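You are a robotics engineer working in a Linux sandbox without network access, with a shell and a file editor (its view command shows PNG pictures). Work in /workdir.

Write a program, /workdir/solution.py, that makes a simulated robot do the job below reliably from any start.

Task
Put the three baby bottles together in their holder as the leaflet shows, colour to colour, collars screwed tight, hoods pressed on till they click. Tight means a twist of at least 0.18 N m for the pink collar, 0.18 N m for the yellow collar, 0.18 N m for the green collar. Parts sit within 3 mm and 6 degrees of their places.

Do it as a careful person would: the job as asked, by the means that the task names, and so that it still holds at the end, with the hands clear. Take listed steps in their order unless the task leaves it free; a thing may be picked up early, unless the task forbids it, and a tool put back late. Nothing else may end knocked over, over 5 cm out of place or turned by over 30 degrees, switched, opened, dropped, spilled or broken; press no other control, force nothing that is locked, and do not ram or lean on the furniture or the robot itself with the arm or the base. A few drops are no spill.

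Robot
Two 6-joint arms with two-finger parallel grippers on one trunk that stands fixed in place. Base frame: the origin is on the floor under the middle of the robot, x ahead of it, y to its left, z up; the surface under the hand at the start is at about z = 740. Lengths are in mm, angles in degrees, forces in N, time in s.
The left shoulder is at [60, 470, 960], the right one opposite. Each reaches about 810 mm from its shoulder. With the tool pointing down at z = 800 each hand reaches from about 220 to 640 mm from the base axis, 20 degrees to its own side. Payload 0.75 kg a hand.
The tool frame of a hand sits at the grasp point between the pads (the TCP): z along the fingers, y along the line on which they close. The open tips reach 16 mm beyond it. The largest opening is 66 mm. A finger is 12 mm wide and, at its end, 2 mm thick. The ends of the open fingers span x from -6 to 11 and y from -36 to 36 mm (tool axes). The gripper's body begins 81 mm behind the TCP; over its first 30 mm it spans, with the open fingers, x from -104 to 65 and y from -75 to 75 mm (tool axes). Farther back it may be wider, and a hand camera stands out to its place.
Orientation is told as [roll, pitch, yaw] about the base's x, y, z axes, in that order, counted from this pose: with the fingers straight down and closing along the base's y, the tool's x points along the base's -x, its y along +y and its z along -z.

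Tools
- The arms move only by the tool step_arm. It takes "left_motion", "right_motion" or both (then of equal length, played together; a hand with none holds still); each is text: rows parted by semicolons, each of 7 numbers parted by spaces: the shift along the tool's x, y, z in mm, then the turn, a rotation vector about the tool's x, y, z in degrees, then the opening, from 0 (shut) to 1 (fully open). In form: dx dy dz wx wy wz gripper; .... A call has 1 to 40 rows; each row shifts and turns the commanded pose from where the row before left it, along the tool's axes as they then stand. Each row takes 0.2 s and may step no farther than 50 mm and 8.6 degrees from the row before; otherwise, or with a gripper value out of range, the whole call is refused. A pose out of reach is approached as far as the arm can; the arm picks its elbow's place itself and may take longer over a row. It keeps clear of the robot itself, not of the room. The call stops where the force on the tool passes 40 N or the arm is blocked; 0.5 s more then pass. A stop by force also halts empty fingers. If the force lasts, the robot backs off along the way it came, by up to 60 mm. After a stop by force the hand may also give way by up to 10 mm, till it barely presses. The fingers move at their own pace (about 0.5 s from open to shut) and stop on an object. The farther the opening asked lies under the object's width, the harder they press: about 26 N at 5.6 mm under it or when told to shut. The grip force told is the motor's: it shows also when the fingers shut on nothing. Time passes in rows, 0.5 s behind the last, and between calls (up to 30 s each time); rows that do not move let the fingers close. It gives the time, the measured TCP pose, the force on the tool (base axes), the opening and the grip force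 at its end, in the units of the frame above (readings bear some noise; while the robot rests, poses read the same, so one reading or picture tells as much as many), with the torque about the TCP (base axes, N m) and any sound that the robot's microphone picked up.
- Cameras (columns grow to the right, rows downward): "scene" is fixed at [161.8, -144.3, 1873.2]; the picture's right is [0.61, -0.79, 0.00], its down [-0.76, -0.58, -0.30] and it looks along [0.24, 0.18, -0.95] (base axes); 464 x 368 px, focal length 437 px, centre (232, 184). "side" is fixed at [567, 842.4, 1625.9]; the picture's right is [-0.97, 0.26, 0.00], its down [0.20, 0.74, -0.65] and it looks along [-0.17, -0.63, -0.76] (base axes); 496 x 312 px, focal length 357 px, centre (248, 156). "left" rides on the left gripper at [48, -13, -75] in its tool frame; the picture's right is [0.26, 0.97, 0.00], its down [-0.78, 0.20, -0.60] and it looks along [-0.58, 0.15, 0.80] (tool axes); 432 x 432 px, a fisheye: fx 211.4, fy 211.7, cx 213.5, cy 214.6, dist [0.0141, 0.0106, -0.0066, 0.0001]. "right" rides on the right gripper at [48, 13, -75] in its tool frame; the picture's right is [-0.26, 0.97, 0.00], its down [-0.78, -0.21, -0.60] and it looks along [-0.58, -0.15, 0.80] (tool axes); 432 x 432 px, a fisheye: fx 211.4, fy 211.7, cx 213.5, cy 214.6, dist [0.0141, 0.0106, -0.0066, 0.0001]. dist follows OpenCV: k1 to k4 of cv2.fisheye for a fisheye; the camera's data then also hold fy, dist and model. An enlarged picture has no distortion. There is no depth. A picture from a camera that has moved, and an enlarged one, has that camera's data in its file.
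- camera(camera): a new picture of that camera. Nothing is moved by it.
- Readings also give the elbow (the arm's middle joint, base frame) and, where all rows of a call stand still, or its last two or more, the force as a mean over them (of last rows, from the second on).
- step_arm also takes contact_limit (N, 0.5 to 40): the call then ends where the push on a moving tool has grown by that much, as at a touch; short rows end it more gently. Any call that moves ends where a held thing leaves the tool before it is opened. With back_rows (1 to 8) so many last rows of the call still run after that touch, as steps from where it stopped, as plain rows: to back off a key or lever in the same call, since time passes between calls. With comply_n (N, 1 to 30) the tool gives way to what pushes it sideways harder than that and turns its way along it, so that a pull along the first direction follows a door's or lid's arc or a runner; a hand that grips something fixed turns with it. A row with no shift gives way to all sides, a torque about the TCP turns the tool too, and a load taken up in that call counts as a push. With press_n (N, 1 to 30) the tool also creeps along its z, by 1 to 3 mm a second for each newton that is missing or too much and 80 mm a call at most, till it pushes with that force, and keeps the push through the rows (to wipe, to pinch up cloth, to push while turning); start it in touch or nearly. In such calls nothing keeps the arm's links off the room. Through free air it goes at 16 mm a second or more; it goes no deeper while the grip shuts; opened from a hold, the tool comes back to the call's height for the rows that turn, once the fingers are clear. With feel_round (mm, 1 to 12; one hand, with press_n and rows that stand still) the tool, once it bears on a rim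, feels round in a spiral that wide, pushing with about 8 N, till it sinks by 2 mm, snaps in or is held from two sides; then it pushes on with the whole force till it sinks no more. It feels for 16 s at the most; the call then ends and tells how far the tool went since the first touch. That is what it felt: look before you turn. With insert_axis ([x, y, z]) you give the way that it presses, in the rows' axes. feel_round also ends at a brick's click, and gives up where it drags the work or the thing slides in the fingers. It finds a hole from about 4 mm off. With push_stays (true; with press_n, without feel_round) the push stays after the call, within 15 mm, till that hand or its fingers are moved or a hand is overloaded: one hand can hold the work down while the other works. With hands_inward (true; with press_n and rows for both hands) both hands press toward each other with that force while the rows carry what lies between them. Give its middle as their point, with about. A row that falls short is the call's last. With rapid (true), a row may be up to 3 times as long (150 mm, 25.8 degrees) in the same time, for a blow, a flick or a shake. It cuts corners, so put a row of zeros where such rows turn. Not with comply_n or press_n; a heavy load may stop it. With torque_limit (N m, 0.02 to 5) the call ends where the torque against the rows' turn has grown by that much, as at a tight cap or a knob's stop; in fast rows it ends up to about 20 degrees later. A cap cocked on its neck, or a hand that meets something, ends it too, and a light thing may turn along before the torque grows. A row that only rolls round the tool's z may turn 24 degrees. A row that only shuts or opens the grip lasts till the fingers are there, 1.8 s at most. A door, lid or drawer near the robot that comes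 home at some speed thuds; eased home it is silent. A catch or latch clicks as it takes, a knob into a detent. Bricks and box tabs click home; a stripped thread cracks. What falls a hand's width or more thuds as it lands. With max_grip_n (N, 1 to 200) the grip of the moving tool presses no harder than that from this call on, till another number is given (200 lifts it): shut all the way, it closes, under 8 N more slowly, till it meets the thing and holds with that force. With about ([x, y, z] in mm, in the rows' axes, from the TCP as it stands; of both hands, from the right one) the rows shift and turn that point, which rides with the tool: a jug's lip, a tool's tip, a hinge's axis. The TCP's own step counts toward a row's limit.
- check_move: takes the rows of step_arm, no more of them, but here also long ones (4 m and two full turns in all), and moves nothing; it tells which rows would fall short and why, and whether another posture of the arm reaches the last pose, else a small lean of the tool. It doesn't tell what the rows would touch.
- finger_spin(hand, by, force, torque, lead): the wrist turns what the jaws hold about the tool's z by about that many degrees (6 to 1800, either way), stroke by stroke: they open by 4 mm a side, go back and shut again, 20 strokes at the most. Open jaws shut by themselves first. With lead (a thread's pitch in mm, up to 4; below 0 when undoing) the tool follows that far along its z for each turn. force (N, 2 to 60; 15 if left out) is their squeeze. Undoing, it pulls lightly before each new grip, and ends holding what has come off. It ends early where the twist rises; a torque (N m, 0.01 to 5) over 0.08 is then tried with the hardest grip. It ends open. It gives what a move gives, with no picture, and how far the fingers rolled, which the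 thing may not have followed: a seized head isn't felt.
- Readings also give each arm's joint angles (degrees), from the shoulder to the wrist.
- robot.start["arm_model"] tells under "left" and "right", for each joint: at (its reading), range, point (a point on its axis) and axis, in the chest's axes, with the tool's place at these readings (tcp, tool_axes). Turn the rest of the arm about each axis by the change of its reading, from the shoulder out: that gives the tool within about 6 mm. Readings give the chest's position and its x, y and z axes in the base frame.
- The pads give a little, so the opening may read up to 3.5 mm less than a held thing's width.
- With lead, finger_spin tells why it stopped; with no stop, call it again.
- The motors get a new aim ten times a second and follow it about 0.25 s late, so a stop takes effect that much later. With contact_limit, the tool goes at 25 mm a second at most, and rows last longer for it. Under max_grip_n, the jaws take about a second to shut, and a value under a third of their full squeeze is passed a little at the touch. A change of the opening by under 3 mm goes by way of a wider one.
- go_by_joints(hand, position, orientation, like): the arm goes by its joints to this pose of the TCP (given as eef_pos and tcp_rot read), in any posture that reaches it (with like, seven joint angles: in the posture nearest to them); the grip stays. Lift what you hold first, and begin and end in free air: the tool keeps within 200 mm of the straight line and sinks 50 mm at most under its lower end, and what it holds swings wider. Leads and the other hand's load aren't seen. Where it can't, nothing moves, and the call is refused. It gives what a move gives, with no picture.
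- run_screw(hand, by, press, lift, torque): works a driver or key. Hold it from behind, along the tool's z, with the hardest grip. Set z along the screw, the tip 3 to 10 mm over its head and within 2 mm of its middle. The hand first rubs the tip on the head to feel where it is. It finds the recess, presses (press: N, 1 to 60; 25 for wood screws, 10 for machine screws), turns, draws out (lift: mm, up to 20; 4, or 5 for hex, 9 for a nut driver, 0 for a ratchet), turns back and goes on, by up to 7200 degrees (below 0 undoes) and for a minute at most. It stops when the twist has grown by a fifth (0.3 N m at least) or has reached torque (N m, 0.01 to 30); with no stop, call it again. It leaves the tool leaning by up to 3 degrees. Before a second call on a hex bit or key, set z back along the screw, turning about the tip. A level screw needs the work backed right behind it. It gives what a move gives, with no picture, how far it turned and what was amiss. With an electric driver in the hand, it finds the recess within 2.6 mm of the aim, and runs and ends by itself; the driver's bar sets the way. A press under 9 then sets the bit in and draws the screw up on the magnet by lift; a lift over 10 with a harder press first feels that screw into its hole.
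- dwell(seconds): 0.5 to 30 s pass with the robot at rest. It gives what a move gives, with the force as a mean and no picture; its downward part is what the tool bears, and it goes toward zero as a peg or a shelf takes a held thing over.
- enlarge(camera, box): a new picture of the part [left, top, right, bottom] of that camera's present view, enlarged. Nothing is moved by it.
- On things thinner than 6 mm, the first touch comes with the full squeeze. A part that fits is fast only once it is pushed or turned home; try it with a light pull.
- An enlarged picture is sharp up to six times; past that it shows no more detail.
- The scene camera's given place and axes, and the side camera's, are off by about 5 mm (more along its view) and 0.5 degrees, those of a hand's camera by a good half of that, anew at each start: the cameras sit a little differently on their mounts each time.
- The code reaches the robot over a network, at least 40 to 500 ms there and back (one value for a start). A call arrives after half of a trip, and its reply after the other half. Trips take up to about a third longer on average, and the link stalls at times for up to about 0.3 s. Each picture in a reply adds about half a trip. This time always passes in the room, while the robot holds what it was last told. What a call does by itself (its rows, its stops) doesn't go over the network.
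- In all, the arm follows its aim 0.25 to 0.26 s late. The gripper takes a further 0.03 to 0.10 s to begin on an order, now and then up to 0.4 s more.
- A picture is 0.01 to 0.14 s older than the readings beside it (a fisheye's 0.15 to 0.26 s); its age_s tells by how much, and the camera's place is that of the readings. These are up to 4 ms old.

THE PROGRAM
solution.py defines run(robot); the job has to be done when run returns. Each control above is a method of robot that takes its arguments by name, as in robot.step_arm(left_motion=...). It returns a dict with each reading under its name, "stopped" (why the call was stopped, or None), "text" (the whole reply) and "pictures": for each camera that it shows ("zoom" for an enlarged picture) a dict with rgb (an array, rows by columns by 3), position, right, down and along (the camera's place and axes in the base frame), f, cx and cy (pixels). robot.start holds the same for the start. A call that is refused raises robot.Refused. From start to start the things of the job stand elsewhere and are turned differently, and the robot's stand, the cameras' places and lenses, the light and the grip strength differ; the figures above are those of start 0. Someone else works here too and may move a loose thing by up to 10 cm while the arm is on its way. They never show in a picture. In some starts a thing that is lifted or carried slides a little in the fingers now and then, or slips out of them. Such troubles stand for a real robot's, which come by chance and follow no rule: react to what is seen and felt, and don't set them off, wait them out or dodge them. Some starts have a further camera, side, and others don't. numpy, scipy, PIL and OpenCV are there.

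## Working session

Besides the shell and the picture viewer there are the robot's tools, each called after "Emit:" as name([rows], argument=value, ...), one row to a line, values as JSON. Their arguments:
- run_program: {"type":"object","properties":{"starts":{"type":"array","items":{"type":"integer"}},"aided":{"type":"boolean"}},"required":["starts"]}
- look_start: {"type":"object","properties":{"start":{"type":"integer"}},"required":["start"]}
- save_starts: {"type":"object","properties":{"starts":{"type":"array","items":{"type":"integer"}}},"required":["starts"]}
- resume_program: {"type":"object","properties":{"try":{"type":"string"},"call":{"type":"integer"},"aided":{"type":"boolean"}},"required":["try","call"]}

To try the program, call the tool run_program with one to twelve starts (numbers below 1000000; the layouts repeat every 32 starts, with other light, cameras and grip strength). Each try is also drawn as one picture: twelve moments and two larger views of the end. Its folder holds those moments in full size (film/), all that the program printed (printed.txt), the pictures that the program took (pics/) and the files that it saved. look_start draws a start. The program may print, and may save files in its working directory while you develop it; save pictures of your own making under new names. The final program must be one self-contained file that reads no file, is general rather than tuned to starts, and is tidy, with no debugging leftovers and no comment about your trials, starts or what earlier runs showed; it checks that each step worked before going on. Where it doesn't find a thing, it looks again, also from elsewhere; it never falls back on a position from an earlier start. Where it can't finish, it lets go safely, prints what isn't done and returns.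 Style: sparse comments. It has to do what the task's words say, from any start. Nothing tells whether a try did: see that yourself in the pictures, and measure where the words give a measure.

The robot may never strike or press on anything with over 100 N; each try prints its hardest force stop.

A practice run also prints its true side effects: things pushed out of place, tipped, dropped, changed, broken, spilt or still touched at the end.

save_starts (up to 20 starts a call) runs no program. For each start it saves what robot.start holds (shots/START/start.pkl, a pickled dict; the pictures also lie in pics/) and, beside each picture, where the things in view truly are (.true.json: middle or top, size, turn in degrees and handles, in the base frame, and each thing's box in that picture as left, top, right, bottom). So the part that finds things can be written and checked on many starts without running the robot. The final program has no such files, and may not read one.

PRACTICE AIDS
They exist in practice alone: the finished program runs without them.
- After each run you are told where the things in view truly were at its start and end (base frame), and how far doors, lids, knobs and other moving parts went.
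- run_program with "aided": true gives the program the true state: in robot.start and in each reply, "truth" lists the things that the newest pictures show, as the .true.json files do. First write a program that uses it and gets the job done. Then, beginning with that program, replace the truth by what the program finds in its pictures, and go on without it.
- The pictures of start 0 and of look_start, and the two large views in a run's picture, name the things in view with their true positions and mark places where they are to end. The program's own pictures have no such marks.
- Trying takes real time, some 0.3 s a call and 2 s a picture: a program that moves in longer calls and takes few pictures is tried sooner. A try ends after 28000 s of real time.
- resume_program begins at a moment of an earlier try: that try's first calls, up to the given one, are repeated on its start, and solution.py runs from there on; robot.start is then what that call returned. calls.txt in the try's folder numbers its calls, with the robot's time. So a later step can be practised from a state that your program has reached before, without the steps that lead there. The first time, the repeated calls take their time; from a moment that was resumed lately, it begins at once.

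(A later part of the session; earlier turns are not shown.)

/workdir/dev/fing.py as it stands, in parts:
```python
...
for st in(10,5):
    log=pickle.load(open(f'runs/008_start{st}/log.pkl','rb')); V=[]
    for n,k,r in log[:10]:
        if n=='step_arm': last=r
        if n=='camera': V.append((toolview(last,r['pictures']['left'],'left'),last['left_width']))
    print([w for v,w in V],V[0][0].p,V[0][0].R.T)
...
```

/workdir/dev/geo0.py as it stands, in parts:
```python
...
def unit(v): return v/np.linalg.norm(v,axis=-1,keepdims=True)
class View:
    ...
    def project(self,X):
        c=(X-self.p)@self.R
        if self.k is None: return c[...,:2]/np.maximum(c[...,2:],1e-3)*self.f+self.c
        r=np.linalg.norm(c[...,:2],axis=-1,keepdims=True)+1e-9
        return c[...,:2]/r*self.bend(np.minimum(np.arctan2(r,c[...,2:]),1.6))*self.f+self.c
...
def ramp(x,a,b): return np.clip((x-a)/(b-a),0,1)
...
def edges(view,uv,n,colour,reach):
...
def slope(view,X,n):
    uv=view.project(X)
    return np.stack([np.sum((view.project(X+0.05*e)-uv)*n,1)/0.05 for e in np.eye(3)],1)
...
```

View /tmp/m.png

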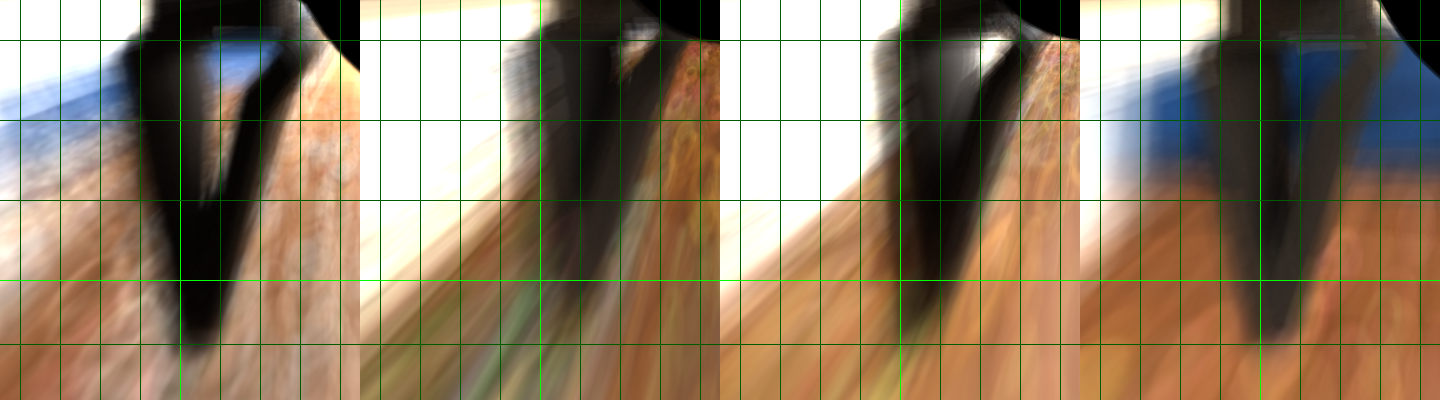

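```bash
cd /workdir; cat > dev/fing2.py <<'E'
import sys,pickle; sys.path.insert(0,'dev')
from geo0 import *
log=pickle.load(open(f'runs/008_start10/log.pkl','rb')); ims=[]
for n,k,r in log[:10]:
    if n=='camera':
        im=r['pictures']['left']['rgb'][130:260,110:310,::-1]
        im=(255*(im/255.)**0.5).astype(np.uint8)
        im=cv2.resize(im,None,fx=4,fy=4,interpolation=cv2.INTER_CUBIC); ims.append(im)
cv2.imwrite('/tmp/m.png',np.vstack([np.hstack(ims[:2]),np.hstack(ims[2:])]))
DOWN=np.diag([-1.,1,-1])
for s in range(12):
    d=pickle.load(open(f'shots/{s}/start.pkl','rb')); o=[]
    for h in('left','right'):
        R=Rotation.from_euler('xyz',d[h+'_tcp_rot'],degrees=True).as_matrix()@DOWN; o.append(np.round(R.T@(d['pictures'][h]['position']-d[h+'_eef_pos']),1))
    print(s,*o)
E
python3 dev/fing2.py
```

```text
0 [ 47.7 -13.1 -74.4] [ 47.7  12.4 -74.5]
1 [ 47.6 -12.2 -75. ] [ 47.8  13.3 -74.6]
2 [ 47.5 -12.1 -74.6] [ 47.8  13.4 -74.9]
3 [ 48.  -13.5 -74.6] [ 48.   12.6 -74.8]
4 [ 47.6 -13.  -74.9] [ 47.6  12.7 -74.8]
5 [ 47.3 -13.  -74.5] [ 47.6  12.7 -74.8]
6 [ 48.4 -13.3 -74.6] [ 48.3  12.5 -74.8]
7 [ 47.7 -12.8 -74.6] [ 47.9  12.5 -74.6]
8 [ 49.2 -12.7 -74.7] [ 48.9  13.1 -74.7]
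9 [ 48.8 -13.1 -74.9] [ 48.5  12.5 -74.8]
10 [ 47.8 -12.3 -74.8] [ 48.2  13.3 -74.9]
11 [ 48.7 -13.4 -74.6] [ 48.4  12.2 -74.8]
```

View /tmp/m.png

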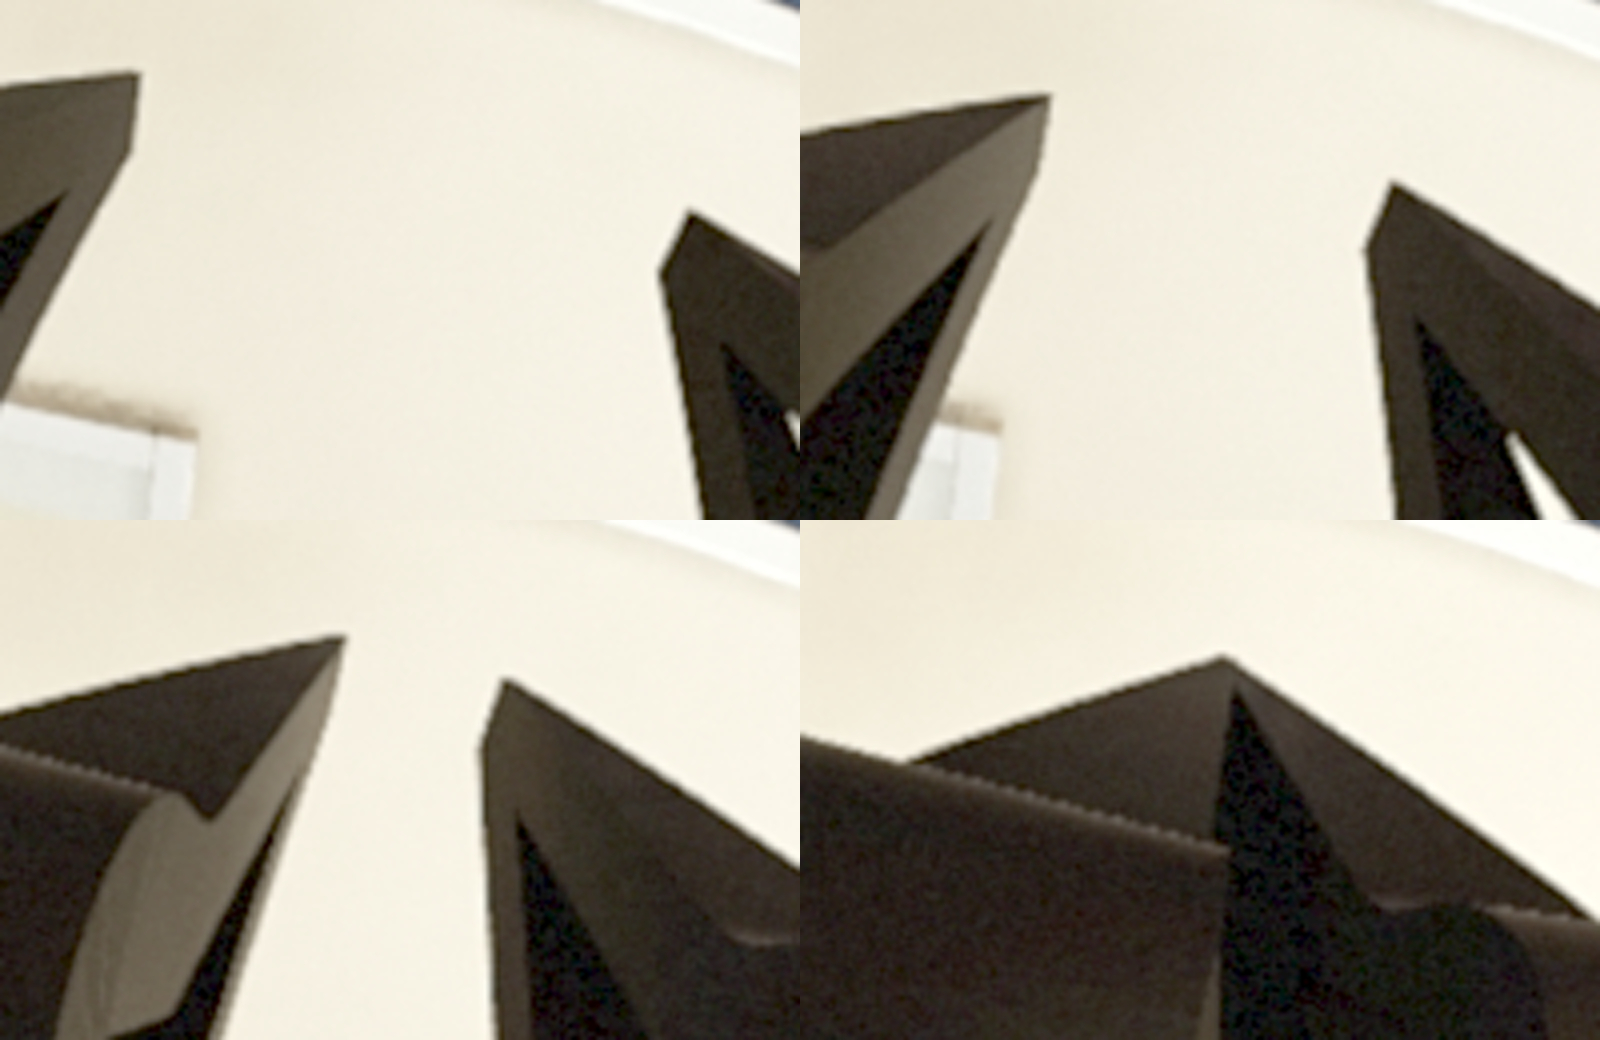

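```bash
cd /workdir; cat > dev/fing3.py <<'E'
import sys,pickle; sys.path.insert(0,'dev')
import geo0
from geo0 import *
np.set_printoptions(precision=2,suppress=True,linewidth=200)
t0=geo0.tint
geo0.tint=lambda c,k: ramp(c.max(-1),0.3,0.18)*ramp(c.max(-1)-c.min(-1),0.09,0.05) if k=='black' else t0(c,k)
DOWN=np.diag([-1.,1,-1])
def toolview(r,pic,h):
    R=Rotation.from_euler('xyz',r[h+'_tcp_rot'],degrees=True).as_matrix()@DOWN; v=View(pic)
    v.p=np.array([48,-13 if h=='left' else 13,-75.]); v.R=R.T@v.R; return v
def pts(m,w):
    xa,xb,zt,k1,k2,k3,t0=m; out=[]
    for sg in(1,-1):
        for a,b,n,k in(((xa-1,0,zt),(xb+1,0,zt),(0,-1,1),6),((xb-k1*3,0,zt-3),(xb-k1*45,0,zt-45),(-1,-1,0),14),((xa+k2*3,t0+k3*3,zt-3),(xa+k2*30,t0+k3*30,zt-30),(1,0,1),12)):
            a,b=np.array(a),np.array(b); P=a+np.linspace(0,1,k)[:,None]*(b-a); P[:,1]+=w/2
            out.append(np.c_[P,np.tile(unit(b-a),(k,1)),np.tile(n,(k,1))]*np.tile([1,sg,1],3))
    return np.vstack(out)
def meas(v,m,w,reach):
    o=pts(m,w); X=o[:,:3]; uv=v.project(X); t=unit(v.project(X+0.1*o[:,3:6])-uv); n=np.c_[t[:,1],-t[:,0]]
    n*=np.sign(np.sum(n*(v.project(X+0.1*o[:,6:])-uv),1))[:,None]
    off,wt=edges(v,uv,n,'black',reach); return X,off,wt,slope(v,X,n),uv
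V=[]
for st in(10,5):
    log=pickle.load(open(f'runs/008_start{st}/log.pkl','rb')); g=[]
    for n,k,r in log[:8]:
        if n=='step_arm': last=r
        if n=='camera': g.append((toolview(last,r['pictures']['left'],'left'),last['left_width']))
    V.append(g)
SS=list(range(16))+list(range(32,48))
for s in SS:
    d=pickle.load(open(f'shots/{s}/start.pkl','rb'))
    for h in('left','right'): V.append([(toolview(d,d['pictures'][h],h),d[h+'_width'])])
m=np.array([7.5,-1.5,16,0.2,0.3,0.3,0.5]); D=np.zeros((len(V),3)); n=7+3*len(V)
for reach in(14,12,10,8,6,4,3,2,2):
    Js=[];rs=[];ws=[]
    for i,g in enumerate(V):
        for v,w in g:
            X,off,wt,gr,uv=meas(v,m,w,reach); J=np.zeros((len(X),n)); J[:,7+3*i:10+3*i]=-gr
            for j in range(7): J[:,j]=np.sum((pts(m+1e-3*np.eye(7)[j],w)[:,:3]-X)*gr,1)/1e-3
            Js.append(J);rs.append(off);ws.append(wt)
    J,r,w=np.vstack(Js),np.concatenate(rs),np.concatenate(ws); x=np.zeros(n); pw=np.r_[[1e-3]*3,10,10,10,1,np.full(n-7,0.02)]
    for c in(reach,reach/2,max(.7,reach/4)):
        e=r-J@x; ww=w/(1+(e/c)**2)**2; x=np.linalg.solve(J.T@(J*ww[:,None])+np.diag(pw),J.T@(ww*r)-pw*np.r_[np.zeros(7),D.ravel()])
    m+=x[:7]; D+=x[7:].reshape(-1,3)
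    for i,g in enumerate(V):
        for v,w in g: v.p=v.p+x[7+3*i:10+3*i]
    print(m,np.sqrt((ww*e*e).sum()/ww.sum()),(abs(e)<1).mean())
print('mean L',D[2::2].mean(0),D[2::2].std(0),'R',D[3::2].mean(0),D[3::2].std(0))
print(D[0],D[2+2*10],D[1],D[2+2*5])
for s in(0,1,4,9): print(s,D[2+2*s],D[3+2*s])
E
python3 dev/fing3.py
```

```text
[ 8.49 -0.97 14.74  0.18  0.23  0.38  1.86] 0.9938151656356492 0.61875
[ 8.63 -1.04 14.83  0.18  0.22  0.39  1.27] 0.9089121486769345 0.6410714285714286
[ 8.66 -1.03 14.76  0.18  0.22  0.39  1.42] 0.808550076326875 0.6799107142857143
[ 8.68 -1.01 14.72  0.18  0.22  0.38  1.61] 0.7053488448300592 0.7064732142857143
[ 8.81 -0.95 14.65  0.19  0.22  0.38  1.48] 0.5879835022748884 0.7366071428571429
[ 8.93 -0.86 14.59  0.19  0.22  0.39  1.35] 0.4444019306995146 0.7683035714285714
[ 8.97 -0.81 14.6   0.2   0.21  0.41  1.3 ] 0.34104259757298727 0.8058035714285714
[ 8.93 -0.83 14.68  0.21  0.2   0.42  1.4 ] 0.28352708925590003 0.8517857142857143
[ 8.9  -0.85 14.73  0.21  0.2   0.42  1.48] 0.27254526937329526 0.8535714285714285
mean L [-0.54  1.72  0.16] [1.99 1.67 3.03] R [ 0.73 -0.93 -0.26] [2.28 1.74 2.74]
[-3.27  2.43  1.5 ] [-3.21  2.49  1.11] [-2.73  0.83  1.59] [-2.67  0.74  1.24]
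0 [-4.07  1.39  2.33] [ 3.03 -0.26  2.24]
1 [-2.29  2.04  0.81] [ 3.45  1.84 -3.56]
4 [-2.44  3.81  1.11] [ 1.23 -1.13 -1.63]
9 [-2.76  1.57  0.43] [ 0.59 -4.36  3.76]
```

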